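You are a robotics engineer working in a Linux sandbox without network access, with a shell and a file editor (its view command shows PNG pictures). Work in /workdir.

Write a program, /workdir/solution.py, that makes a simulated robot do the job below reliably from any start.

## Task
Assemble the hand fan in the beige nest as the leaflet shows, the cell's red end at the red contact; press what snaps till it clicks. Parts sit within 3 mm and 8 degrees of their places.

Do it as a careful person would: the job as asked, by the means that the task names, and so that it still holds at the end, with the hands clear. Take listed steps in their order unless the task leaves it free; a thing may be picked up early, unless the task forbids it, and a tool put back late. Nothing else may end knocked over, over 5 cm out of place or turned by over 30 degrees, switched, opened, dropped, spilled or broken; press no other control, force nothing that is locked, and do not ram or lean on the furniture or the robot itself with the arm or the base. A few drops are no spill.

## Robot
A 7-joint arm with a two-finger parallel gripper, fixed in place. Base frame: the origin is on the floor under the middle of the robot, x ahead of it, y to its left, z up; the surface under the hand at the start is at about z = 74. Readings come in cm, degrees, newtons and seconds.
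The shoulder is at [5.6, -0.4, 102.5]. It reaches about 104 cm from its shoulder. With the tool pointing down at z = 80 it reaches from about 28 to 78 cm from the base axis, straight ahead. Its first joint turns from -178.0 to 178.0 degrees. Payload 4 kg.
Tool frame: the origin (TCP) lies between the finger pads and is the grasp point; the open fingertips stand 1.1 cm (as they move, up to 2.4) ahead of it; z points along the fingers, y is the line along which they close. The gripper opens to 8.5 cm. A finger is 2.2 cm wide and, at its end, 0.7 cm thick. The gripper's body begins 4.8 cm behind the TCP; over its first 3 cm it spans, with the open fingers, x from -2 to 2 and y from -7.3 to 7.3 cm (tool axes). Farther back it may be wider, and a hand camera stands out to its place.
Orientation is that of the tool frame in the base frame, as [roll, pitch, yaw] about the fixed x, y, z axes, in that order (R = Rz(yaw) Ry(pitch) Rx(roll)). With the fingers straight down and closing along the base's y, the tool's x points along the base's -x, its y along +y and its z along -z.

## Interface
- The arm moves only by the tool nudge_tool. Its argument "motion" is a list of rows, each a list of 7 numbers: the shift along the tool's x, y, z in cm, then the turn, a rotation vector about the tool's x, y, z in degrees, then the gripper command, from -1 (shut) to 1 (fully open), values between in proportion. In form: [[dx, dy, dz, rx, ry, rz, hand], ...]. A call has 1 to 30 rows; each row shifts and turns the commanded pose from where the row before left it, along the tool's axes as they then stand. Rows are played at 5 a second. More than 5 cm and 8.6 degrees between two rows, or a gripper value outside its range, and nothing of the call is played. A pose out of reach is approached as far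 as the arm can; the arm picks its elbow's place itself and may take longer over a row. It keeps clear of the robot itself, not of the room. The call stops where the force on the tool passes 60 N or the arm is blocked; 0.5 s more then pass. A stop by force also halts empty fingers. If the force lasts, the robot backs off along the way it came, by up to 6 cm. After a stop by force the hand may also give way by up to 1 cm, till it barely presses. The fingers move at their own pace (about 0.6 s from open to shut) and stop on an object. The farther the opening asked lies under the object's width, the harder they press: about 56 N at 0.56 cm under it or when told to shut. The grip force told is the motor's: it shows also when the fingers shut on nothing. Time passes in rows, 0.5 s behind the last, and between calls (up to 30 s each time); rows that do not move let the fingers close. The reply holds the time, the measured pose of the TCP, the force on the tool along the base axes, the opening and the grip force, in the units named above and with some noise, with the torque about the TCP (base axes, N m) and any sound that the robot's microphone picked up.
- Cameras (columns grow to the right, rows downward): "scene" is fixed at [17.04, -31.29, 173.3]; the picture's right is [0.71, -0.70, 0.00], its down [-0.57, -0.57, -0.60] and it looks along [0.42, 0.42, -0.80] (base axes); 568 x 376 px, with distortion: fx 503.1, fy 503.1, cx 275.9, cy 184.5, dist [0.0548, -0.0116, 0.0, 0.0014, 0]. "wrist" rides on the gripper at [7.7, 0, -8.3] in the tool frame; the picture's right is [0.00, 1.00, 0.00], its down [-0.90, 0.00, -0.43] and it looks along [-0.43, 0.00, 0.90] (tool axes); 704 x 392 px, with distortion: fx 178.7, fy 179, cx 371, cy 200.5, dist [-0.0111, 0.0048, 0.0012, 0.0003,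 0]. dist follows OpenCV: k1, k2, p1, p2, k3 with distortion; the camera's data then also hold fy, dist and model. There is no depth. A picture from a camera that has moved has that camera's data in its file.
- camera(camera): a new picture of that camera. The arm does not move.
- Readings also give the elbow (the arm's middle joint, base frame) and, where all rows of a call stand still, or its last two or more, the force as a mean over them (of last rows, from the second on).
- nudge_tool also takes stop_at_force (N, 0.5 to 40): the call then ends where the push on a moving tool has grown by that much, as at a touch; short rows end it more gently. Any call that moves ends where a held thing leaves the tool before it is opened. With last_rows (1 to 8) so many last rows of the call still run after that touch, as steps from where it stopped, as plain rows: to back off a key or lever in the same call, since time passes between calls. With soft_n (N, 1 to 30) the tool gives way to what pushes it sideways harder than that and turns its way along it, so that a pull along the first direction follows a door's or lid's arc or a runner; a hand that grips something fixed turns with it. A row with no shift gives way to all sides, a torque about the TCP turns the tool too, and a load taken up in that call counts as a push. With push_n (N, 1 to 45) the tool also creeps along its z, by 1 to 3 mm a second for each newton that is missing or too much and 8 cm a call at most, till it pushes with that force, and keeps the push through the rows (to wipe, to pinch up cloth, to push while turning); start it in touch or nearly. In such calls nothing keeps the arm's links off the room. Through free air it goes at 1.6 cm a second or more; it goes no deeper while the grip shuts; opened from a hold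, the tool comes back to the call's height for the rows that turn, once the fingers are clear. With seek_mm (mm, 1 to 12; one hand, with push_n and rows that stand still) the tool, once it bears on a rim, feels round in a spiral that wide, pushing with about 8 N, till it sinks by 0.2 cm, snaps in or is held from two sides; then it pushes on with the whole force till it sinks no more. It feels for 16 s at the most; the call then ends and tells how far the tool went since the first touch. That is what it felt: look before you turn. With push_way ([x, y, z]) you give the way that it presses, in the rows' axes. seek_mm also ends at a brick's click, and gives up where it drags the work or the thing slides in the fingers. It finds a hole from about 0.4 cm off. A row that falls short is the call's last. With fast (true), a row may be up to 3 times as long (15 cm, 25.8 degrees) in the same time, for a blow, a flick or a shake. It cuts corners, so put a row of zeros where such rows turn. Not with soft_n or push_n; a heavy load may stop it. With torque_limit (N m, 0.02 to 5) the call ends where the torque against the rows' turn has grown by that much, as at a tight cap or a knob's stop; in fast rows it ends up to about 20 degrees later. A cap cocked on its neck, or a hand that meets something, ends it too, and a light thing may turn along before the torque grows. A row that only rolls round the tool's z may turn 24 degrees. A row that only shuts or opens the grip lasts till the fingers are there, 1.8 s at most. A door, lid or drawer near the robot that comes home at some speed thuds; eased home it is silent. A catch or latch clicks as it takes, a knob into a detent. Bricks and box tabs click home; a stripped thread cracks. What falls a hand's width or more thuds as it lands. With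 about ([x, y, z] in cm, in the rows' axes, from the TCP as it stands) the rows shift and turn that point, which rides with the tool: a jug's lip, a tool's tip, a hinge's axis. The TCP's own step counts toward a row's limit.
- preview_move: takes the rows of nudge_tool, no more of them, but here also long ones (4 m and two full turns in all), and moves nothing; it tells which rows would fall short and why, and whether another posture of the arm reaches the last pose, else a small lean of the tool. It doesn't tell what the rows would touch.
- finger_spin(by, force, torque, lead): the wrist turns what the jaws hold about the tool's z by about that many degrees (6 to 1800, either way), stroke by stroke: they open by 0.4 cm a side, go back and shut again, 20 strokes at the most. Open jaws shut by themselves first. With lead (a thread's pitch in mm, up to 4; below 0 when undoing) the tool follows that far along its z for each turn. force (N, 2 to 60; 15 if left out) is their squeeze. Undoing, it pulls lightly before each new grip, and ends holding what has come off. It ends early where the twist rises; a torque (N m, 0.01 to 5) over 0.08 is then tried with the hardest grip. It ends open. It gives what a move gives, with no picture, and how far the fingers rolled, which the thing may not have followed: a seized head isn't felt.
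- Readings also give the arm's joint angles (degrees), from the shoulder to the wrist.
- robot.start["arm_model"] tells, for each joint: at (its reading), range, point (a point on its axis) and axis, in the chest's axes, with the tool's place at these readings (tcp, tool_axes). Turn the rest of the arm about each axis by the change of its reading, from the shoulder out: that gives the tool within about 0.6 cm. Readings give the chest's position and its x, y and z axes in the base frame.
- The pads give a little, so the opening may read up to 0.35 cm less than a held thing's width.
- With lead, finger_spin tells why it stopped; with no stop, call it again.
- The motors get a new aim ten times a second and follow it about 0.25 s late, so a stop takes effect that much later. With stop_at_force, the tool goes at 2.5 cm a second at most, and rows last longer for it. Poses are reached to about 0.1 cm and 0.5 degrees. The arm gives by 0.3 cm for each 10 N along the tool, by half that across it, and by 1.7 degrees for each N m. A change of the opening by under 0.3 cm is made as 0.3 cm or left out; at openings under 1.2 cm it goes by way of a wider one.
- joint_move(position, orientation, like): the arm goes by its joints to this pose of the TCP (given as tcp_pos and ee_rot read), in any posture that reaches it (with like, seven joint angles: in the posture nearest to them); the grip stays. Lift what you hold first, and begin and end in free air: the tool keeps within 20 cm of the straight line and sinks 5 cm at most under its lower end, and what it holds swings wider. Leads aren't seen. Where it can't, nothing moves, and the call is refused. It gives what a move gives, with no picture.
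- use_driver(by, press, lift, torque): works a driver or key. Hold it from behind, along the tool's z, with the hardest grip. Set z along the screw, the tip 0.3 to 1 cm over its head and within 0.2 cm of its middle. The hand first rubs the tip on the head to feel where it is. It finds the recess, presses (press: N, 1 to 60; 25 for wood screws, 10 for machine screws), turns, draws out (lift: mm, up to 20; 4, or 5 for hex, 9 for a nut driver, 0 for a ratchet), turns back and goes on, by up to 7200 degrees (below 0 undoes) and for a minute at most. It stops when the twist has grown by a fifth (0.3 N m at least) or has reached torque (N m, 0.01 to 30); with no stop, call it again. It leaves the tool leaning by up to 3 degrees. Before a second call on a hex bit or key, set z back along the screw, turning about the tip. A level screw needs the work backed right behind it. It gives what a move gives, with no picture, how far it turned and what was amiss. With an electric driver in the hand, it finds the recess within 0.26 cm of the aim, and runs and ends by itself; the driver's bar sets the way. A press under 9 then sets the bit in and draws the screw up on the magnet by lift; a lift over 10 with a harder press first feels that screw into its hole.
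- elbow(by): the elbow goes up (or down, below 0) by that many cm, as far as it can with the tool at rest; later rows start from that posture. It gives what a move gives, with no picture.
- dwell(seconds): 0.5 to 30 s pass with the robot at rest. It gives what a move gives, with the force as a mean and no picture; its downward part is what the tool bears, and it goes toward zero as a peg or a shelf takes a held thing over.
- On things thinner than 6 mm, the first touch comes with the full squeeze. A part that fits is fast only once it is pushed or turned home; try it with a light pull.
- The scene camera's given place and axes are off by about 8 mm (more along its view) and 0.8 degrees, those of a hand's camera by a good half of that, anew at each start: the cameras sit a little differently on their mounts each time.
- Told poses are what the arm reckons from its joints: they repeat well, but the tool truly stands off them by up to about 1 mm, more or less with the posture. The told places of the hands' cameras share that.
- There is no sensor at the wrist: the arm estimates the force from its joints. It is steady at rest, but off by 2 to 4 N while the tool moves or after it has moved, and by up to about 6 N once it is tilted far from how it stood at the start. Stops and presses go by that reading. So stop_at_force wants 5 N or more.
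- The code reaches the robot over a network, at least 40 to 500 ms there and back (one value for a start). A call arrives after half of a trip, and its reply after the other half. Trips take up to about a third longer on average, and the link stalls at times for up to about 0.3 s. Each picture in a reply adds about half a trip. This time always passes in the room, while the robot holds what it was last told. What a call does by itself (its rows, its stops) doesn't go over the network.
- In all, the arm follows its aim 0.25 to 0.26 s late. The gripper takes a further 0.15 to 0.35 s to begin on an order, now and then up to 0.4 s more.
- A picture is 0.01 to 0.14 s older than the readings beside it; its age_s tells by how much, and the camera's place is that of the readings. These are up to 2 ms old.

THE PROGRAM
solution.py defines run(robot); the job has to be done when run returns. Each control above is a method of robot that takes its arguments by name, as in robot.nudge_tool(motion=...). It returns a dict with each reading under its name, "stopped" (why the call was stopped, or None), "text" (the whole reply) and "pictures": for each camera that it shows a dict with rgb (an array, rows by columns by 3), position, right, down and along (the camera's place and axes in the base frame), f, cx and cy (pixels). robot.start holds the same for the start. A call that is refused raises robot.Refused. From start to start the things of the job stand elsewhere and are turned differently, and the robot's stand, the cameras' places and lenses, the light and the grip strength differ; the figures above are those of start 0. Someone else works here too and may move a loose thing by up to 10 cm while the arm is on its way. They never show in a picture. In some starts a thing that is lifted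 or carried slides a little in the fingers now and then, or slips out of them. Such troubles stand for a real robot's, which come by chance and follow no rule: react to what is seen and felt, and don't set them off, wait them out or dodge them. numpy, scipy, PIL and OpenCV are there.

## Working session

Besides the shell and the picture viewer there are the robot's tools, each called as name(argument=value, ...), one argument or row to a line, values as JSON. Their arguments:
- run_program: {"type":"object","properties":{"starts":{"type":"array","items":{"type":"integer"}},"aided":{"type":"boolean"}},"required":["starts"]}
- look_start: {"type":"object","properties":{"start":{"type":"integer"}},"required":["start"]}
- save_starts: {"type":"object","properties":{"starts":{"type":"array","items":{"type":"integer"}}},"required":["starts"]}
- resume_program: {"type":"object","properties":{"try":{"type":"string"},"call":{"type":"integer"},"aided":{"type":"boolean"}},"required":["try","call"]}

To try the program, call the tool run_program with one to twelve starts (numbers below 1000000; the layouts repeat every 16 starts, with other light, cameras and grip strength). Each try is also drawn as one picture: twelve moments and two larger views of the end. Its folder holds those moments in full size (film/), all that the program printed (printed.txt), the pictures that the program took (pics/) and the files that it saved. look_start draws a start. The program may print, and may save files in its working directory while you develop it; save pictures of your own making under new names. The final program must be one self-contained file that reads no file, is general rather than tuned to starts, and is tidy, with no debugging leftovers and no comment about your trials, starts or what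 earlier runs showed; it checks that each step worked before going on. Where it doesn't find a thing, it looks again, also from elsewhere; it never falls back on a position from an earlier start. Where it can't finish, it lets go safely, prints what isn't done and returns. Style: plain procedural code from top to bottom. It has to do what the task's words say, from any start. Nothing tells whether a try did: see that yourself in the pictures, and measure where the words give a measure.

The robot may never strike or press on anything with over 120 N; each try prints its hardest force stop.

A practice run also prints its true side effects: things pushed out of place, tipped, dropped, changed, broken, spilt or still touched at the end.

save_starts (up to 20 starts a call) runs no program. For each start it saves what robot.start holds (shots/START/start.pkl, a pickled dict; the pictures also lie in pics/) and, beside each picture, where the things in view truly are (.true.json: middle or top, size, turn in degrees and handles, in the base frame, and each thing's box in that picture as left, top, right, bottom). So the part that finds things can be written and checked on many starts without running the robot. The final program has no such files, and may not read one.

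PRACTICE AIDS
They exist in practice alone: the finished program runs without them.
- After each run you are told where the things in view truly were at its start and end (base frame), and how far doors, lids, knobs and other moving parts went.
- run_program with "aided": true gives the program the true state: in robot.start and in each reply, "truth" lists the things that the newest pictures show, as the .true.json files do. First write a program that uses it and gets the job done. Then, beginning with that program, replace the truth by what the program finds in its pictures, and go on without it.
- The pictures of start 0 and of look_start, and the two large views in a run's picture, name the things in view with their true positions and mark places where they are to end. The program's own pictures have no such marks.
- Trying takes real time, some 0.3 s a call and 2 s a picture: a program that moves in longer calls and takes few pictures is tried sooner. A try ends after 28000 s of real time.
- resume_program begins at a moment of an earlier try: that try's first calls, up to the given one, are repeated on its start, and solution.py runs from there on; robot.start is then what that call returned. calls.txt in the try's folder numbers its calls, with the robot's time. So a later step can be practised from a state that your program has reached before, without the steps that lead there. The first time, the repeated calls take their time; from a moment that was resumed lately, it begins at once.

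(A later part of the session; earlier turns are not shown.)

View /workdir/pics/t.png

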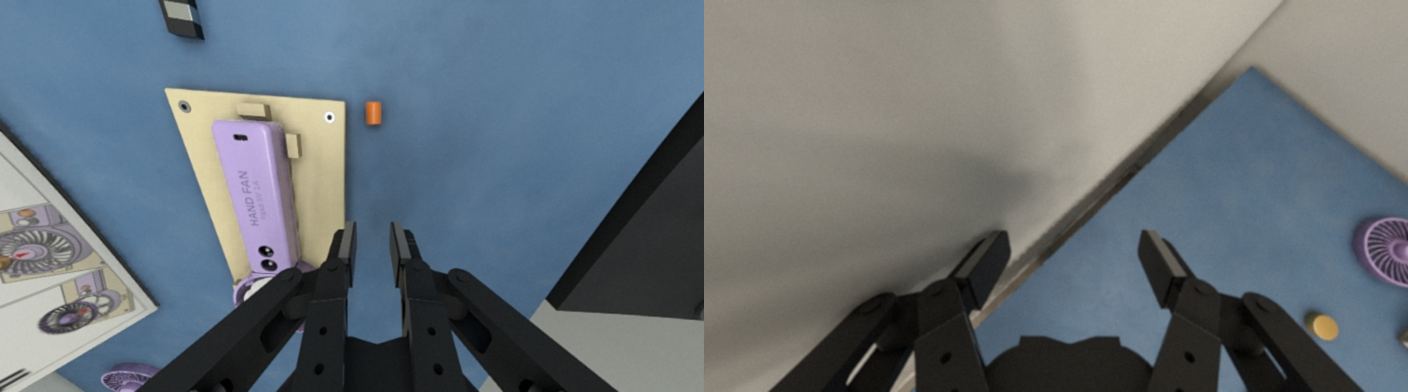

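```bash
cd /workdir && wc -l src/*.py && cat mk.sh && cat src/a_geom.py src/b_parts.py
```

```text
  190 src/a_geom.py
  190 src/b_parts.py
  102 src/c_vision.py
  126 src/d_arm.py
  196 src/e_find.py
  113 src/ee_fallen.py
  187 src/f_plan.py
   76 src/g_work.py
  259 src/h_handle.py
  150 src/i_fit.py
 1589 total
#!/bin/bash
# mk.sh [dev files...]: build solution.py
cd /workdir; cat src/*.py "$@" > solution.py; python3 -m py_compile solution.py
"""Assemble the hand fan in its nest, step by step as the leaflet shows.

Every part is found with the hand camera: colour gives the rough place, an edge
model of the part gives the exact pose. Lengths are in cm, angles in degrees.
"""
import cv2
import numpy as np
from scipy.optimize import least_squares
from scipy.spatial.transform import Rotation

TABLE = 74.0
SHOULDER = np.array([5.6, 0.0, 102.5])
UP = np.array([0.0, 0.0, 1.0])

PLATE = 1.17
SCREWS = np.array([(x, y, 1.3) for x in (-12.68, 12.68) for y in (-5.59, 5.59)])
NEST_BLOCKS = [(-12.6, 0, 1.0, 1.8), (12.6, 0, 1.0, 1.8), (-6.95, -5.58, 1.8, 1.0), (-6.95, 5.58, 1.8, 1.0),
               (10.4, -2.58, 1.8, 1.0), (10.4, 2.58, 1.8, 1.0)]

# Colours against the table's: red over green, blue over green and brightness (logarithms), then their spreads.
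COLOURS = {"table": (0.02, -0.01, -0.1, 0.04, 0.04, 0.25), "beige": (0.27, -0.33, 0.4, 0.06, 0.12, 0.25),
           "lilac": (0.31, 0.02, 0.3, 0.06, 0.07, 0.35), "steel": (0.24, -0.22, 0.4, 0.05, 0.05, 0.25),
           "brass": (0.35, -0.55, 0.2, 0.06, 0.15, 0.35), "white": (0.23, -0.21, 0.5, 0.04, 0.04, 0.18),
           "black": (0.18, -0.19, -0.6, 0.06, 0.07, 0.22), "board": (-0.15, -0.39, -0.35, 0.15, 0.09, 0.25),
           "slot": (0.2, -0.18, -0.3, 0.05, 0.06, 0.22), "red": (1.07, -0.25, -0.15, 0.18, 0.1, 0.3),
           "hole": (0.15, 0.03, -0.9, 0.12, 0.12, 0.3), "green": (-0.28, -0.88, 0, 0.1, 0.12, 0.3),
           "orange": (0.69, -0.7, 0, 0.08, 0.13, 0.3), "underside": (-0.7, -0.75, -0.5, 0.2, 0.15, 0.3),
           "paper": (0.23, -0.25, 0.3, 0.05, 0.06, 0.25)}

now = {}  # the robot, its newest readings and what is known of the things


# ---------------------------------------------------------------- poses

def pose(shift=(0, 0, 0), turn=(0, 0, 0)):
    """A 4 x 4 pose from a shift and a rotation vector."""
    matrix = np.eye(4)
    matrix[:3, :3] = Rotation.from_rotvec(np.array(turn, float), degrees=True).as_matrix()
    matrix[:3, 3] = shift
    return matrix


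def flat(x, y, z, yaw=0.0):
    return pose((x, y, z), (0, 0, yaw))


def inverse(matrix):
    return np.linalg.inv(matrix)


def apply(matrix, points):
    return np.asarray(points, float) @ matrix[:3, :3].T + matrix[:3, 3]


def standing(place):
    return place[2, 2] > 0.7


def turn_of(matrix):
    return Rotation.from_matrix(matrix[:3, :3]).as_rotvec(degrees=True)


def heading(vector):
    return np.degrees(np.arctan2(vector[1], vector[0]))


def direction(angle):
    return np.array([np.cos(np.radians(angle)), np.sin(np.radians(angle)), 0.0])


def wrap(angle, period=360):
    return (angle + period / 2) % period - period / 2


def norm(vector):
    return np.linalg.norm(vector, axis=-1)


def unit(vector):
    return vector / np.maximum(norm(vector), 1e-9)[..., None]


# ---------------------------------------------------------------- edge models

def circle(radius, x=0.0, y=0.0):
    angles = np.linspace(0, 2 * np.pi, 48 if radius > 3 else 24, endpoint=False)
    return np.c_[x + radius * np.cos(angles), y + radius * np.sin(angles)]


def rectangle(length, width, x=0.0, y=0.0, corner=0.0):
    points = []
    for quarter, (i, j) in enumerate(((1, 1), (-1, 1), (-1, -1), (1, -1))):
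        middle = np.array([x + i * (length / 2 - corner), y + j * (width / 2 - corner)])
        for angle in ((0, 30, 60, 90) if corner else (0,)):
            points.append(middle + corner * direction(90 * quarter + angle)[:2])
    return np.array(points)


def line(start, end, spacing=0.15):
    start, end = np.array(start, float), np.array(end, float)
    count = max(1, int(round(norm(end - start) / spacing + 0.013)))
    points = start + np.outer((np.arange(count) + 0.5) / count, end - start)
    return [("edge", np.c_[points, np.tile(unit(end - start), (count, 1))])]


def loop(outline, z, spacing=0.15):
    items = []
    for start, end in zip(outline, np.roll(outline, -1, axis=0)):
        items += line((*start, z), (*end, z), spacing)
    return items


def solid(outline, bottom, top):
    """A convex upright body that hides what lies behind it, as rows of planes."""
    along = unit(np.roll(outline, -1, axis=0) - outline)
    normals = np.c_[along[:, 1], -along[:, 0], np.zeros(len(outline))]
    sides = np.c_[normals, np.sum(normals[:, :2] * outline, axis=1)]
    return [("solid", np.vstack([sides, [0, 0, 1, top], [0, 0, -1, -bottom]]))]


def block(outline, bottom, top, foot=True):
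    items = solid(outline, bottom, top) + loop(outline, top)
    for corner in outline:
        items += line((*corner, bottom), (*corner, top))
    return items + (loop(outline, bottom) if foot else [])


def cylinder(radius, bottom, top, x=0.0, y=0.0, foot=True):
    outline = circle(radius, x, y)
    items = solid(outline, bottom, top) + loop(outline, top) + [("flank", (x, y, radius, bottom, top))]
    return items + (loop(outline, bottom) if foot else [])


def wall(outline, thickness, bottom, top):
    """A thin upright wall just inside an outline."""
    items = []
    for start, end in zip(outline, np.roll(outline, -1, axis=0)):
        inward = thickness * np.array([start[1] - end[1], end[0] - start[0]]) / norm(end - start)
        items += solid(np.array([start, end, end + inward, start + inward]), bottom, top)
    return items


def model(items):
    return {"edges": np.vstack([data for kind, data in items if kind == "edge"]),
            "flanks": [(np.eye(4), *data) for kind, data in items if kind == "flank"],
            "solids": [data for kind, data in items if kind == "solid"],
            "spots": np.array([data for kind, data in items if kind == "spot"]).reshape(-1, 7)}


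def joined(pieces):
    """One model from several, each at its place."""
    whole = {"edges": np.zeros((0, 6)), "flanks": [], "solids": [], "spots": np.zeros((0, 7))}
    for shape, place in pieces:
        for kind in ("edges", "spots"):
            rows = shape[kind]
            whole[kind] = np.vstack([whole[kind], np.c_[apply(place, rows[:, :3]), rows[:, 3:6] @ place[:3, :3].T, rows[:, 6:]]])
        whole["flanks"] += [(place @ flank[0], *flank[1:]) for flank in shape["flanks"]]
        for planes in shape["solids"]:
            normals = planes[:, :3] @ place[:3, :3].T
            whole["solids"].append(np.c_[normals, planes[:, 3] + normals @ place[:3, 3]])
    return whole


def hidden(solids, eye, points):
    """Which points one of the solids hides from the eye."""
    covered = np.zeros(len(points), bool)
    for planes in solids:
        room = planes[:, 3] - 0.012 - planes[:, :3] @ eye
        pace = (points - eye) @ planes[:, :3].T
        with np.errstate(divide="ignore", invalid="ignore"):
            reach = room / pace
        enter = np.where(pace < 0, reach, 0).max(axis=1)
        leave = np.where(pace >= 0, reach, 1).min(axis=1)
        covered |= enter < np.minimum(leave, 1)
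    return covered


def outline_of(shape, eye):
    """All edge samples of a model, with the flanks of its cylinders as the eye sees them."""
    edges = [shape["edges"]]
    for place, x, y, radius, bottom, top in shape["flanks"]:
        towards = apply(inverse(place), eye)[:2] - (x, y)
        if norm(towards) > 1.5 * radius:
            spread = np.degrees(np.arccos(radius / norm(towards)))
            for side in (-1, 1):
                foot = (x, y, 0) + radius * direction(heading(towards) + side * spread)
                edges.append(line(apply(place, foot + bottom * UP), apply(place, foot + top * UP), 0.1)[0][1])
    return np.vstack(edges)


# ---------------------------------------------------------------- the parts
# A part's origin is the middle of its foot. The housing's lies under the middle of its ring,
# with x towards the tail.

def paint(colour, z, *points, turn=(0, 0, 0)):
    """Places on a face where a colour is to be seen; the face looks up unless it is turned."""
    face = pose(turn=turn)
    return [("spot", (*apply(face, (x, y, z)), *face[:3, 2], list(COLOURS).index(colour))) for x, y in points]


def paint_round(colour, radius, *heights):
    return [("spot", (*(radius * direction(angle) + z * UP), *direction(angle), list(COLOURS).index(colour)))
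            for z in heights for angle in range(0, 360, 30)]


def paint_sides(colour, half, turn, *points):
    """Places, each along and up, on two opposite upright faces."""
    return [("spot", (*(half * direction(angle) + along * direction(angle + 90) + z * UP), *direction(angle), list(COLOURS).index(colour)))
            for angle in (turn, turn + 180) for along, z in points]


def paint_foot(colour, *points):
    return paint(colour, 0, *points, turn=(180, 0, 0))


def ring(radius, count, x=0.0):
    return [(x, 0) + radius * direction(angle)[:2] for angle in np.arange(count) * 360 / count]


def mesh(xs, ys):
    return [(x, y) for x in xs for y in ys]


def leaflet_model():
    """The leaning card on its stand; the origin is the middle of its lower edge, x points away from the reader."""
    slope = np.array([0.5, 0, 0.866])
    planes = np.array([(-0.866, 0, 0.5, 0), (1, 0, 0, 23), (0, 1, 0, 21), (0, -1, 0, 21), (0, 0, 1, 27), (0, 0, -1, 0)])
    items = [("solid", planes)] + line((0, -21, 0.2), (0, 21, 0.2), 1)
    for y in (-21, 21):
        items += line((0, y, 0.2), (0, y, 0.2) + 15 * slope, 1)
    items += paint("paper", 0, *mesh((0.7,), (0, -20, -15, -10, -5, 5, 10, 15, 20)), *mesh((3, 6), (-20.5, 20.5)), turn=(0, -60, 0))
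    return model(items + paint("table", 0, *mesh((-0.8,), range(-20, 21, 8))) + paint("table", 0, *mesh((0.3,), (-22, 22))) * 3)


def plate_items():
    return solid(rectangle(27.7, 13.5), 0, PLATE) + loop(rectangle(27.7, 13.5), PLATE, 0.5)


def nest_model():
    items = plate_items()
    for x, y, length, width in NEST_BLOCKS:
        items += block(rectangle(length, width, x, y), PLATE, PLATE + 0.8)
    return model(items + paint("beige", PLATE, (0, 0), *mesh((-13, -7, 7, 13), (-4, 4)), *mesh((-11, -3, 3, 11), (-6, 6))))


def housing_model():
    handle = rectangle(14.6, 3.99, 11.67, corner=0.6)
    items = wall(circle(5)[::2], 0.2, 0, 2.6) + loop(circle(5), 2.63, 0.3) + [("flank", (0, 0, 5, 0, 2.6))]
    items += loop(circle(1.51), 0.82) + loop(circle(1.23), 0.82)
    items += solid(rectangle(0.44, 4, 4.82), 0, 2.6) + line((5.04, -2, 2.63), (5.04, 2, 2.63))
    items += wall(rectangle(14.6, 3.99, 11.67), 0.2, 0, 0.95) + loop(handle[np.r_[0:4, 6, 9, 12:16]], 1.02, 0.2)
    items += paint("lilac", 0.8, (0, 0), *mesh((7, 10, 13, 16, 18.4), (-1.4, 1.4))) + paint("lilac", 2.63, *ring(4.8, 10))
    return model(items)


def motor_model():
    items = solid(circle(1.15), 0, 1.4) + loop(circle(1.16), 1.45) + loop(circle(0.4), 1.57)
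    items += [("flank", (0, 0, 1.19, 0, 1.4))] + loop(circle(1.18), 0) + paint_round("steel", 1.2, 0.3, 1.1) + paint_foot("steel", *ring(0.8, 6))
    items += solid(circle(0.14), 1.4, 2.3) + loop(circle(0.14)[::6], 2.3)
    return model(items + paint("steel", 1.45, *ring(0.95, 10)) + paint("brass", 1.58, *ring(0.28, 4)))


def rotor_model():
    blade = np.array([(0.26, 1.26, 0.98), (0.26, 2.05, 0.97), (0.14, 2.55, 0.97), (-0.1, 3.06, 0.97),
                      (-0.6, 3.61, 0.99), (0.03, 3.99, 0.88), (0.84, 4.05, 0.74), (1.86, 3.69, 0.58),
                      (2.55, 3.1, 0.43), (2.79, 2.27, 0.31), (1.8, 1.07, 0.33)])
    items = solid(circle(1.19), 0, 1.7) + loop(circle(1.19), 1.72) + [("flank", (0, 0, 1.19, 1.1, 1.7))]
    items += paint("white", 1.72, (0, 0))
    for angle in range(0, 360, 72):
        turned = flat(0, 0, 0, angle)
        for start, end in zip(apply(turned, blade), apply(turned, blade[1:])):
            items += line(start, end, 0.25)
        items += paint("white", 0.7, (1.1, 2), (0.2, 3.5), (2.2, 2.5), turn=(0, 0, angle))
    return model(items)


def board_model():
    items = block(rectangle(3.24, 2.9), 0, 0.15, foot=False)
    items += paint("board", 0.16, *mesh((-0.3, -1.3, 0.8, 1.35), (-1.2,)), *mesh((-0.6, 0.6), (1.2,)), (0, -0.7))
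    items += paint_foot("underside", *mesh((-1.2, 0, 1.2), (-1, 0, 1)))
    for x, colour in ((-0.853, "steel"), (0.853, "black")):
        items += block(rectangle(1.1, 1.1, x), 0.15, 0.93) + cylinder(0.165, 0.93, 1.78, x, foot=False)
        items += loop(circle(0.22, np.sign(x) * 1.16, 1.058)[::2], 0.15)
        items += paint(colour, 0.94, *mesh((x - 0.33, x + 0.33), (-0.33, 0.33))) + paint_sides(colour, 0.56, 90, (x, 0.55))[1:]
        items += paint_sides(colour, 0.56, 90, (-x, 0.55))[:1]
    return model(items)


def port_model():
    items = block(rectangle(1.02, 1.62), 0, 1.41) + block(rectangle(0.26, 0.8), 1.41, 2.02, foot=False)
    items += paint_sides("steel", 0.52, 0, *mesh((-0.5, 0.5), (0.35, 1.05))) + paint_sides("steel", 0.14, 0, (0, 1.75))
    items += paint_sides("steel", 0.82, 90, (0, 0.35), (0, 1.05)) + paint_foot("steel", *ring(0.25, 4))
    return model(items + paint("steel", 1.42, *mesh((-0.27, 0.27), (-0.56, 0.56))) + paint("slot", 2.03, (0, -0.15), (0, 0.15)))


def contact_model(colour):
    items = block(rectangle(0.71, 2.4), 0, 1.91)
    for y in (-0.395, 0.395):
        items += line((-0.355, y, 1.91), (0.355, y, 1.91))
        items += line((-0.355, y, 0.4), (-0.355, y, 1.91)) + line((0.355, y, 0.4), (0.355, y, 1.91))
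    items += line((-0.355, -0.395, 0.4), (-0.355, 0.395, 0.4)) + line((0.355, -0.395, 0.4), (0.355, 0.395, 0.4))
    items += paint_sides("steel", 0.36, 0, (0, 0.7), (0, 1.2), (0, 1.7)) + paint_sides(colour, 0.36, 0, (0, 0.17), *mesh((-0.8, 0.8), (0.4, 1.5)))
    items += paint_sides(colour, 1.21, 90, (0, 0.5), (0, 1.4)) + paint_foot(colour, (0, -0.8), (0, 0), (0, 0.8))
    items += paint("steel", 1.92, *ring(0.1, 2)) + paint(colour, 1.92, *mesh((-0.08, 0.08), (-0.92, -0.7, 0.7, 0.92)))
    return model(items)


def cover_model():
    outline = rectangle(13.9, 4, corner=0.6)
    items = solid(outline, 0, 1.6) + loop(rectangle(13.78, 3.93, corner=0.6), 1.64, 0.2) + loop(outline, 0.02, 0.3)
    items += loop(circle(0.8, -5.73), 1.73) + loop(circle(0.7, -4.03), 1.73) + loop(rectangle(0.37, 0.91, 5.957), 1.73)
    items += paint("lilac", 1.73, *mesh((0, -6.2, -3, 3, 6.2), (-1.4, 1.4)), (4, 0), (5, 0))
    return model(items + paint("hole", 1.73, *ring(0.3, 2, -5.73), *ring(0.3, 2, -4.03)))


def grille_model():
    items = solid(circle(5)[::2], 0, 1.15) + loop(circle(5), 1.22, 0.3) + loop(circle(5), 0.02, 0.4)
    items += [("flank", (0, 0, 5, 0, 1.2))] + cylinder(1.2, 1.35, 2.14, foot=False)
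    return model(items + paint("lilac", 2.15, (0, 0), *ring(0.8, 4)) + paint("lilac", 1.22, *ring(4.8, 16)))


def cap_model():
    items = solid(circle(1.65), 0, 1.08) + loop(circle(1.58), 1.13) + loop(circle(1.65), 0.02) + loop(circle(1.34), 0)
    items += paint_round("brass", 1.66, 0.55) + paint_foot("brass", (0, 0), *ring(1.5, 10))
    return model(items + [("flank", (0, 0, 1.65, 0, 1.05))] + paint("brass", 1.14, (0, 0), *ring(1.25, 10)))


def cell_model():
    """The origin is the middle of its underside; the red end points along -x."""
    items = cylinder(0.9, -3.15, 3.15) + loop(circle(0.9), -1.92)
    items += paint_round("green", 0.9, 0, -1.4, 1.4, 2.7) + paint_round("red", 0.9, -2.3, -2.8)
    return joined([(model(items), lying(0.9, 0))])


def knob_model(colour, radius, length):
    items = solid(circle(radius - 0.07), 0, length) + loop(circle(radius - 0.01), 0) + loop(circle(radius - 0.07), length)
    items += [("flank", (0, 0, radius, 0, length - 0.1))] + paint_round(colour, radius, length / 2, 0.3, length - 0.3)
    return model(items + paint(colour, length, (0, 0), *ring(radius - 0.3, 6)) + paint_foot(colour, *ring(radius - 0.15, 6)))


def lying(radius, middle):
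    return pose((0, 0, radius), (0, 90, 0)) @ pose((0, 0, -middle))


UPRIGHT = np.eye(4)
HOUSING_IN_NEST = pose((-6.95, 0, PLATE))
HOUSING_BODIES = [model(loop(circle(5.05), 3.0)), model(loop(rectangle(14.6, 4, 11.7), 1.4))]
LEAFLET = {"shape": leaflet_model(), "rests": [(UPRIGHT, 360)]}
NEST_PLATE = model(plate_items())
NEST = {"shape": nest_model(), "rests": [(UPRIGHT, 360)]}


def part(shape, period, seat, grips, drop, press=None, snaps=False, rests=(), hold_off=0.0):
    """period: the turn after which it looks the same, 0 if it is round. seat: its place in the housing.
    grips: (turn of the hand, x of the grip, width, height of the fingertips); the first is the one to fit it with.
    drop: how far above its seat it is clear of everything. press: (x, height, opening) for the fingertips to
    press it home. rests: other ways that it can lie. hold_off: how far above its seat the fingers must let it go."""
    return {"shape": shape, "period": period, "seat": pose(seat), "grips": grips, "drop": drop, "press": press,
            "snaps": snaps, "rests": [(UPRIGHT, period), *rests], "hold off": hold_off}


CONTACT_GRIPS = [(0, 0, 2.4, 1.25), (90, 0, 0.71, 0.7)]

PARTS = {  # in the leaflet's order
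    "housing": part(housing_model(), 360, (0, 0, 0), [(0, 6.3, 4.0, 0.25)], 1.4),
    "motor": part(motor_model(), 0, (0, 0, 0.21), [(0, 0, 2.4, 0.85)], 0.7, (0, 1.45, 1.3), True),
    "rotor": part(rotor_model(), 72, (0, 0, 1.71), [(0, 0, 2.4, 1.18)], 1.0, (0, 1.72, 0), True),
    "board": part(board_model(), 360, (7.14, 0, 0.72), [(0, 0, 1.2, 0.55), (90, 0, 2.8, 0.35)], 0.8, (0, 0.98, 0.85), hold_off=0.3),
    "port": part(port_model(), 180, (17.95, 0, 0.32), [(0, 0, 1.62, 0.9), (90, 0, 1.02, 0.5)], 1.3, (0, 2.08, 0), hold_off=0.45),
    "black contact": part(contact_model("black"), 180, (16.78, 0, 0.31), CONTACT_GRIPS, 1.0, (-0.6, 1.9, 0), hold_off=0.25),
    "red contact": part(contact_model("red"), 180, (9.4, 0, 0.31), CONTACT_GRIPS, 1.0, (0.6, 1.9, 0), hold_off=0.25),
    "cell": part(cell_model(), 360, (13.09, 0, 0.41), [(0, 0, 1.8, 0.7)], 1.9, (0, 1.78, 0), hold_off=0.3),
    "cover": part(cover_model(), 360, (12.02, 0, 1.0), [(0, 0.6, 4.0, 0.6)], 1.6, (0.6, 1.7, 0), True),
    "key": part(knob_model("orange", 0.59, 1.55), 0, (7.99, 0, 1.7), [(0, 0, 1.2, 1.1)], 1.1, (0, 1.58, 0), True, [(lying(0.59, 0.78), 180)]),
    "knob": part(knob_model("white", 0.7, 1.92), 0, (6.29, 0, 1.7), [(0, 0, 1.4, 1.25)], 1.6, (0, 1.97, 0), True, [(lying(0.7, 0.96), 180)]),
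    "grille": part(grille_model(), 0, (0, 0, 2.6), [(0, 0, 2.6, 1.52)], 0.5, (0, 2.14, 0), True),
    "cap": part(cap_model(), 0, (0, 0, 3.81), [(0, 0, 3.3, 0.4)], 1.0, (0, 1.13, 0), True),
}
```

```bash
cd /workdir && cat src/c_vision.py src/d_arm.py src/e_find.py
```

```text
# ---------------------------------------------------------------- pictures

def project(picture, points):
    """Pixel places of points in the base frame; far outside the picture for those behind it."""
    local = apply(inverse(picture["pose"]), points)
    depth = np.maximum(local[..., 2], 0.05)
    x, y = np.clip(local[..., 0] / depth, -3, 3), np.clip(local[..., 1] / depth, -3, 3)
    k1, k2, p1, p2, k3 = picture["dist"]
    r2 = x * x + y * y
    bend = 1 + r2 * (k1 + r2 * (k2 + r2 * k3))
    u = (x * bend + 2 * p1 * x * y + p2 * (r2 + 2 * x * x)) * picture["f"] + picture["cx"]
    v = (y * bend + 2 * p2 * x * y + p1 * (r2 + 2 * y * y)) * picture["fy"] + picture["cy"]
    return np.where(local[..., 2:] > 1, np.stack([u, v], axis=-1), -1000.0)


def sample(image, pixels, how=cv2.INTER_LINEAR):
    """Values of an image at pixel places of any shape; zero outside it."""
    places = np.clip(pixels.reshape(-1, 2), -50, 5000).astype(np.float32)
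    count = len(places)
    places = np.vstack([places, np.zeros((1024 - count % 1024, 2), np.float32)]).reshape(-1, 1024, 2)
    values = cv2.remap(image, places, None, how)
    return values.reshape(-1, *image.shape[2:])[:count].reshape(*pixels.shape[:-1], *image.shape[2:])


def in_view(picture, points):
    return sample(picture["clear"], project(picture, points), cv2.INTER_NEAREST) > 0


def visible_edges(shape, place, picture, others=()):
    """The model's edge samples that the picture shows, and their normals in the picture."""
    eye = apply(inverse(place), picture["pose"][:3, 3])
    edges = outline_of(shape, eye)
    edges = edges[in_view(picture, apply(place, edges[:, :3]))]
    edges = edges[~hidden(shape["solids"], eye, edges[:, :3])]
    for solids, other in others:
        local = inverse(other)
        edges = edges[~hidden(solids, apply(local, picture["pose"][:3, 3]), apply(local @ place, edges[:, :3]))]
    pixels = project(picture, apply(place, edges[:, :3]))
    along = project(picture, apply(place, edges[:, :3] + 0.01 * edges[:, 3:])) - pixels
    scale = 0.01 * picture["f"] / norm(edges[:, :3] - eye)
    keep = norm(along) > 0.3 * scale
    along = unit(along[keep])
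    return edges[keep, :3], pixels[keep], np.c_[-along[:, 1], along[:, 0]]


def find_edges(picture, pixels, normals, reach):
    """For each sample, how far along its normal the picture's edge lies, and how strong it is."""
    steps = np.arange(-np.ceil(2 * reach) - 2, np.ceil(2 * reach) + 3) * 0.5
    along = np.c_[normals[:, 1], -normals[:, 0]]
    places = pixels[:, None] + normals[:, None] * steps[None, :, None]
    profile = sum(sample(picture["image"], places + k * along[:, None], cv2.INTER_CUBIC) for k in (-1, 0, 1)) / 3
    slope = norm(profile[:, 2:] - profile[:, :-2])
    before, here, after = slope[:, :-2], slope[:, 1:-1], slope[:, 2:]
    steps = steps[2:-2]
    score = np.where((here >= before) & (here > after), np.sqrt(here), 0) * np.exp(-0.5 * (steps / reach) ** 2)
    rows, best = np.arange(len(pixels)), score.argmax(axis=1)
    before, here, after = before[rows, best], here[rows, best], after[rows, best]
    offset = steps[best] + 0.25 * (after - before) / np.maximum(2 * here - before - after, 1e-3)
    return offset, np.where(score[rows, best] > 0, here, 0)


def fit(shape, start, pictures, slack, reaches=(4, 3, 2, 1.5, 1.2), others=(), axes=None):
    """Move a model until its edges lie on those in the pictures.

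    slack says how far it is likely to be off, in three shifts and three turns along the axes of
    the pose `axes` (else the base's, at the model's origin); 0 holds one fixed.
    Returns the pose and the share of the model's edges that were found there.
    """
    axes = pose(start[:3, 3]) if axes is None else axes
    slack = np.array(slack, float)
    free = np.flatnonzero(slack)

    def moved(change):
        return axes @ pose(change[:3], change[3:]) @ inverse(axes) @ start

    change, share = np.zeros(6), 0.0
    for reach in reaches:
        place = moved(change)
        nudged = [moved(change + 0.01 * np.eye(6)[k]) for k in free]
        slopes, offsets, strengths = [], [], []
        for picture in pictures:
            points, pixels, normals = visible_edges(shape, place, picture, others)
            offset, strength = find_edges(picture, pixels, normals, reach)
            slopes.append(np.stack([np.sum((project(picture, apply(other, points)) - pixels) * normals, axis=1)
                                    for other in nudged], axis=1) / 0.01)
            offsets.append(offset)
            strengths.append(strength)
        slopes, offsets, strengths = np.vstack(slopes), np.concatenate(offsets), np.concatenate(strengths)
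        if len(offsets) < 8:
            return place, 0.0
        trust = np.clip((strengths - 4) / 20, 0, 1)
        stiffness = np.diag(1 / slack[free] ** 2)
        step = np.zeros(len(free))
        for width in np.geomspace(reach, 0.3 * reach, 6):
            weights = trust / (1 + ((offsets - slopes @ step) / width) ** 2) ** 2
            step = np.linalg.solve(slopes.T @ (slopes * weights[:, None]) + stiffness,
                                   slopes.T @ (offsets * weights) - stiffness @ change[free])
        change[free] += step
        share = np.mean((np.abs(offsets - slopes @ step) < 0.8) & (strengths > 6))
    return moved(change), share


# ---------------------------------------------------------------- the arm

def note(reply):
    """Keep the newest readings."""
    now["reply"], now["width"] = reply, reply["gripper_width"]
    now["tool"] = pose(np.array(reply["tcp_pos"]) + now["bias"])
    now["tool"][:3, :3] = Rotation.from_euler("xyz", reply["ee_rot"], degrees=True).as_matrix()
    if any(row.startswith("heard") and ("snap" in row or "click" in row) for row in reply.get("text", "").splitlines()):
        now["clicked"] = True
    if now["held"] and ("left the tool" in str(reply["stopped"]) or now["width"] < now["held"]["width"] - 0.4):
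        now["last seen"][now["held"]["name"]] = now["tool"][:3, 3] + 2 * now["tool"][:3, 2]
        now["held"] = None
    return reply


def hand(point, yaw, lean=(0, 0)):
    """A tool pose: fingers down, camera towards yaw, then the fingers leaning towards x and y."""
    return pose(point, (lean[1], -lean[0], 0)) @ flat(0, 0, 0, yaw) @ pose(turn=(180, 0, 0))


def yaw_and_lean(tool):
    lean = np.degrees(np.arccos(np.clip(-tool[2, 2], -1, 1))) * unit(tool[:2, 2])
    return heading((pose(turn=(-lean[1], lean[0], 0)) @ tool)[:3, 0]), lean


def bearing(point):
    return heading(point[:2] - SHOULDER[:2])


def tip_length(width):
    """How far the fingertips stand ahead of the TCP at an opening."""
    return 2.4 - 1.35 * (max(width, 0) / 8.5) ** 2.2


def play(way, rest=1, **options):
    """Move the tool along poses, the first of which is where it stands."""
    grip = float(np.clip(now["opening"] / 4.25 - 1, -1, 1))
    steps = [inverse(before) @ after for before, after in zip(way, way[1:])] + [np.eye(4)] * rest
    rows = [[*map(float, step[:3, 3]), *map(float, turn_of(step)), grip] for step in steps]
    for first in range(0, len(rows), 30):
        if note(now["robot"].nudge_tool(motion=rows[first:first + 30], **options))["stopped"]:
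            break
    return now["reply"]


def route(targets, stride=4.5):
    """Poses in short steps from the tool through the targets; the wrist never winds up."""
    joints = now["reply"]["joint angles"]
    yaw, lean = yaw_and_lean(now["tool"])
    wound = joints[0] + joints[6]
    here = np.r_[now["tool"][:3, 3], wound + wrap(yaw - wound), lean]
    way = [now["tool"]]
    for target in targets:
        yaw, lean = yaw_and_lean(target)
        ahead = bearing(target[:3, 3])
        there = np.r_[target[:3, 3], ahead + wrap(yaw - ahead), lean]
        count = int(np.ceil(max(norm(there[:3] - here[:3]) / stride, norm(there[3:] - here[3:]) / 7.5, 1)))
        way += [hand(point[:3], point[3], point[4:]) for point in np.linspace(here, there, count + 1)[1:]]
        here = there
    return way


def move(*targets):
    """Go through the targets in free air; tells whether the tool arrived."""
    reply = play(route(targets))
    return not reply["stopped"] and norm(now["tool"][:3, 3] - targets[-1][:3, 3]) < 1


def set_opening(opening):
    now["opening"] = opening
    play([], rest=3)


def raise_elbow():
    if abs(now["reply"]["joint angles"][2]) > 30:
        note(now["robot"].elbow(by=20))


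def finger_mask(picture):
    """Where the picture shows the room and not the hand."""
    rows, columns = picture["image"].shape[:2]
    covered = np.zeros((rows, columns), np.uint8)
    half, tip = picture["width"] / 2, tip_length(picture["width"])
    pad = [(1.1, half + y, tip + z) for y, z in ((0, -0.1), (0.7, -0.1), (1.3, -1.9), (1.5, -3.8), (0, -3.8))]
    links = [(1.6, half - 0.2, tip - 4), (1.5, half + 3.1, tip - 3.9), (1.6, 6.5, -7.5), (2, 0, -7.5)]
    palm = [(2, -4.5, -5), (2, 4.5, -5), (4, -4.5, -8), (4, 4.5, -8)]
    for corners in (pad, links, palm):
        for side in (-1, 1):
            points = np.vstack([np.multiply(corners, (face, side, 1)) for face in (-1, 1)])
            pixels = project(picture, apply(picture["tool"], points))
            cv2.fillConvexPoly(covered, cv2.convexHull(np.round(pixels[pixels[:, 0] > -999]).astype(np.int32)), 1)
    clear = 1 - cv2.dilate(covered, np.ones((3, 3), np.uint8))
    return cv2.erode(clear, np.ones((3, 3), np.uint8), borderValue=0)


def told_pose(shot):
    told = pose(shot["position"])
    told[:3, :3] = Rotation.from_matrix(np.stack([shot["right"], shot["down"], shot["along"]], axis=1)).as_matrix()
    return told


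def place_picture(picture):
    """Give a picture its true pose, by what is known of the camera's mount."""
    picture["pose"] = picture["told"] @ now["correction"]
    picture["tool"] = picture["told"] @ inverse(now["mount"])
    picture["clear"] = finger_mask(picture)
    return picture


def snap():
    shot = now["robot"].camera(camera="wrist")["pictures"]["wrist"]
    picture = {key: shot[key] for key in ("f", "fy", "cx", "cy", "dist")}
    picture.update(told=told_pose(shot), width=now["width"], reading=pose(-now["bias"]) @ now["tool"],
                   image=cv2.GaussianBlur(shot["rgb"].astype(np.float32), (0, 0), 0.6))
    return place_picture(picture)


def wake(robot):
    now.clear()
    now.update(robot=robot, bias=np.zeros(3), correction=np.eye(4), opening=8.5, screens=[], things={},
               loose=list(PARTS), fitted={}, fixtures=[], built=[], missed=[], held=None, clicked=False)
    now["last seen"] = {}
    note(robot.start)
    now["mount"] = inverse(now["tool"]) @ told_pose(robot.start["pictures"]["wrist"])


# ---------------------------------------------------------------- finding things

def colour_maps(picture):
    """For each named colour, how well each pixel agrees with it."""
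    if "colours" not in picture:
        pixels = picture["image"][picture["clear"] > 0][::7]
        blue = pixels[(pixels[:, 2] > 1.2 * pixels[:, 0]) & (pixels[:, 2] > 1.08 * pixels[:, 1]) & (pixels[:, 1] > pixels[:, 0])]
        if len(blue) > 500:
            now["table colour"] = np.median(blue, axis=0)
        logs = np.log((picture["image"] + 12) / (now["table colour"] + 12))
        burnt = (picture["image"] > 247) & (picture["image"].min(axis=2, keepdims=True) < 247)
        maps = []
        for colour in COLOURS.values():
            tint = np.array([colour[0], 0, colour[1]], np.float32)
            unclipped = np.where(burnt, tint + (logs - tint).max(axis=2, keepdims=True), logs)
            red, green, blue = np.moveaxis(unclipped, 2, 0)
            tints = (red - green, blue - green, (red + green + blue) / 3)
            distance = sum(((tints[k] - colour[k]) / colour[k + 3]) ** 2 for k in range(3))
            maps.append(np.round(255 / (1 + (distance / 7) ** 2)).astype(np.uint8))
        picture["colours"] = np.stack(maps)
    return picture["colours"]


def agreement(picture, points, colours):
    """How well the picture shows these colours at these points, and whether it shows the points at all."""
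    rows, columns = picture["clear"].shape
    pixels = np.clip(np.round(project(picture, points)), 0, (columns - 1, rows - 1)).astype(int)
    u, v = pixels[..., 0], pixels[..., 1]
    return colour_maps(picture)[colours, v, u] / 255, picture["clear"][v, u] > 0


def spots_of(shape, rest):
    """A lying part's spots, with bare table all round: places, normals and colours in the frame of the table."""
    spots = shape["spots"]
    places, normals, colours = apply(rest, spots[:, :3]), spots[:, 3:6] @ rest[:3, :3].T, spots[:, 6].astype(int)
    if 0 in colours:
        return places, normals, colours
    hull = cv2.convexHull(apply(rest, shape["edges"][:, :3])[:, :2].astype(np.float32))[:, 0]
    rim = np.vstack([data for _, data in loop(hull, 0, 0.1)])
    rim = rim[np.linspace(0, len(rim) - 1, 14, endpoint=False).astype(int)]
    halo = rim[:, :3] + (0.45 + 0.06 * norm(hull).max()) * np.cross(rim[:, 3:], UP)
    return np.vstack([places, halo]), np.vstack([normals, np.tile(UP, (len(halo), 1))]), np.r_[colours, [0] * len(halo)]


def likeness(values, seen, colours):
    """One figure from the spots' agreements: every colour has to be there."""
    values = np.where(seen, values, 0.4)
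    own = [values[..., colours == colour].mean(axis=-1) for colour in set(colours) - {0}]
    return np.prod(own, axis=0) ** (1 / len(own)) * (0.15 + 0.85 * values[..., colours == 0].mean(axis=-1))


def guesses(shape, rest, period, picture, middle, span, level=TABLE):
    """The likeliest frames on the table for a part that lies one way, by colours alone."""
    places, normals, colours = spots_of(shape, rest)
    places, colours = places[normals[:, 2] > 0.45], colours[normals[:, 2] > 0.45]
    size = norm(places[:, :2] - places[0, :2]).max()
    step = 0.2 if size < 4 else 0.45
    steps = np.arange(-span, span, step)
    anchors = np.dstack(np.meshgrid(middle[0] + steps, middle[1] + steps, level + places[0, 2])).reshape(-1, 3)
    values, seen = agreement(picture, anchors, colours[0])
    anchors = anchors[seen & (values > 0.35)]
    anchors = anchors[unit(picture["pose"][:3, 3] - anchors)[:, 2] > 0.55]
    anchors = anchors[~hidden(now["screens"], picture["pose"][:3, 3], anchors)]
    if not len(anchors):
        return []
    yaws = np.arange(0, period or 1, np.clip(50 / size, 3, 15))
    scores = np.array([likeness(*agreement(picture, anchors[:, None] + apply(flat(0, 0, 0, yaw), places - places[0]), colours), colours)
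                       for yaw in yaws])
    best, found = scores.max(axis=0), []
    while len(found) < 3 and best.max() > 0.3:
        index = best.argmax()
        turn = scores[:, index].argmax()
        near = norm(anchors - anchors[index]) < max(1.2, 0.4 * size)
        weights = near * np.maximum(scores[turn] - 0.8 * best[index], 0)
        found.append(flat(*(weights @ anchors / weights.sum()), yaws[turn]) @ pose(-places[0]))
        best[near] = 0
    return found


def sighting(shape, rest, period, frame, picture):
    """Fit a guess to the picture's edges, and rate what comes of it."""
    place, share = fit(shape, frame @ rest, [picture], (0.4, 0.4, 0, 0, 0, 10 if period else 0), (3, 2, 1.5, 1.2))
    frame = place @ inverse(rest)
    places, normals, colours = spots_of(shape, rest)
    eye = apply(inverse(frame), picture["pose"][:3, 3])
    shown = ~hidden(shape["solids"], apply(inverse(rest), eye), apply(inverse(rest), places + 0.05 * normals))
    shown &= (np.sum(normals * unit(eye - places), axis=1) > 0.45) & (normals[:, 2] > 0.3)
    if set(colours[shown]) <= {0} or 0 not in colours[shown]:
        return {"place": place, "rest": rest, "quality": 0}
    values, seen = agreement(picture, apply(frame, places[shown]), colours[shown])
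    return {"place": place, "rest": rest, "quality": likeness(values, seen, colours[shown]) * share}


def sightings(part, picture, middle, span):
    return [sighting(part["shape"], rest, period, frame, picture)
            for rest, period in part["rests"] for frame in guesses(part["shape"], rest, period, picture, middle, span)]


def bulk(shape, place, margin=0.0):
    """The upright convex body that holds a thing, as rows of planes."""
    points = apply(place, shape["edges"][:, :3])
    normals = np.array([direction(heading(place[:3, 0]) + angle) for angle in range(0, 360, 15)] + [UP])
    return np.c_[normals, (points @ normals.T).max(axis=0) + margin]


def distance(planes, points):
    """About how far points lie outside a convex body; below 0 inside it."""
    return (points @ planes[:, :3].T - planes[:, 3]).max(axis=-1)


def middle_of(name, place):
    edges = PARTS[name]["shape"]["edges"][:, :3]
    return apply(place, (edges.min(axis=0) + edges.max(axis=0)) / 2)


def well_seen(picture, points):
    eye = picture["pose"][:3, 3]
    return (in_view(picture, points) & ~hidden(now["screens"], eye, points) & (unit(eye - points)[:, 2] > 0.7)).mean() > 0.85


def update(picture, span=40):
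    """Bring the map of the loose parts up to date with a picture."""
    candidates = []
    for name in now["loose"]:
        if now["held"] and name == now["held"]["name"]:
            continue
        old, part = now["things"].get(name), PARTS[name]
        found = sightings(part, picture, picture["pose"][:2, 3], span)
        candidates += [(seen["quality"], name, {**seen, "fresh": True}) for seen in found if seen["quality"] > 0.25]
        if old:
            points = apply(old["place"], part["shape"]["edges"][::5, :3])
            if well_seen(picture, points):
                old["quality"] *= 0.7
            candidates.append((0.8 * old["quality"], name, {**old, "fresh": False, "exact": False}))
            if in_view(picture, points).mean() > 0.4:
                turns = part["period"] or not standing(old["rest"])
                again = sighting(part["shape"], old["rest"], turns, old["place"] @ inverse(old["rest"]), picture)
                if again["quality"] > 0.3:
                    again["quality"] = max(again["quality"], 0.81 * old["quality"])
                    candidates.append((again["quality"], name, {**again, "fresh": True}))
    now["things"] = things = {}
    for _, name, seen in sorted(candidates, key=lambda candidate: -candidate[0]):
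        seen["bulk"], seen["middle"] = bulk(PARTS[name]["shape"], seen["place"]), middle_of(name, seen["place"])
        clash = any(distance(one["bulk"][:-1], other["middle"]) < -0.1
                    for thing in things.values() for one, other in ((thing, seen), (seen, thing)))
        if name not in things and not clash:
            things[name] = seen


def find_screw(picture, point, span):
    """Where the picture shows the dark socket of a screw near a point, if it does."""
    steps = np.arange(-span - 0.8, span + 0.8, 1 / 30)
    places = point + np.dstack(np.meshgrid(steps, steps, 0.0))
    if unit(picture["pose"][:3, 3] - point)[2] < 0.6 or not in_view(picture, places[12:-12:10, 12:-12:10]).all():
        return None
    patch = sample(picture["image"][..., 0], project(picture, places), cv2.INTER_CUBIC)
    darkness = cv2.GaussianBlur(patch, (0, 0), 9) - cv2.GaussianBlur(patch, (0, 0), 3.6)
    inner = darkness[24:-24, 24:-24]
    row, column = np.add(np.unravel_index(inner.argmax(), inner.shape), 24)
    if darkness[row, column] < 8:
        return None
    peak = [np.clip((a - c) / (2 * (a + c - 2 * b) - 1e-6), -1, 1) / 30
            for a, b, c in (darkness[row, column - 1:column + 2], darkness[row - 1:row + 2, column])]
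    return project(picture, places[row, column] + (*peak, 0))


def calibrate(pictures):
    """Work out how the camera truly sits on the hand, from the nest's screws. Tells whether they agree."""
    readings = np.array([picture["reading"] for picture in pictures])
    told = np.array([picture["told"] for picture in pictures])
    matrix = np.vstack([np.c_[reading[:3, :3], np.eye(3)[:, :2]] for reading in readings])
    offsets = np.linalg.lstsq(matrix, (told - readings)[:, :3, 3].ravel(), rcond=None)[0]
    now["mount"] = pose(offsets[:3], Rotation.from_matrix((inverse(readings) @ told)[:, :3, :3]).mean().as_rotvec(degrees=True))
    now["bias"] = np.r_[offsets[3:], 0]
    views = [{**picture, "pose": picture["told"]} for picture in pictures]
    places = [fit(NEST_PLATE, now["nest"], [view], (2, 2, 1, 0, 0, 5), (18, 12, 8, 5, 3, 2))[0] for view in views]
    middle = np.median([(*place[:2, 3], heading((inverse(now["nest"]) @ place)[:3, 0])) for place in places], axis=0)
    now["nest"] = flat(*middle[:2], TABLE, heading(now["nest"][:3, 0]) + middle[2])
    values = np.r_[np.zeros(6), now["nest"][:2, 3], heading(now["nest"][:3, 0])]

    def misses(values):
        screws, correction = apply(flat(*values[6:8], TABLE, values[8]), SCREWS), pose(values[:3], values[3:6])
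        return np.concatenate([project({**views[k], "pose": views[k]["told"] @ correction}, screws[n]) - pixel for k, n, pixel in found])

    for span in (0.7, 0.5, 0.3):
        found = [(k, n, find_screw(view, screw, span)) for k, view in enumerate(views) for n, screw in enumerate(apply(places[k], SCREWS))]
        found = [entry for entry in found if entry[2] is not None]
        if len(found) < 14:
            return False
        values = least_squares(misses, values, loss="cauchy", f_scale=2 if span > 0.6 else 0.3).x
        views = [{**view, "pose": view["told"] @ pose(values[:3], values[3:6])} for view in views]
        places = [flat(*values[6:8], TABLE, values[8])] * len(views)
    now["correction"], now["nest"] = pose(values[:3], values[3:6]), flat(*values[6:8], TABLE, values[8])
    return np.median(np.abs(misses(values))) < 0.3
```

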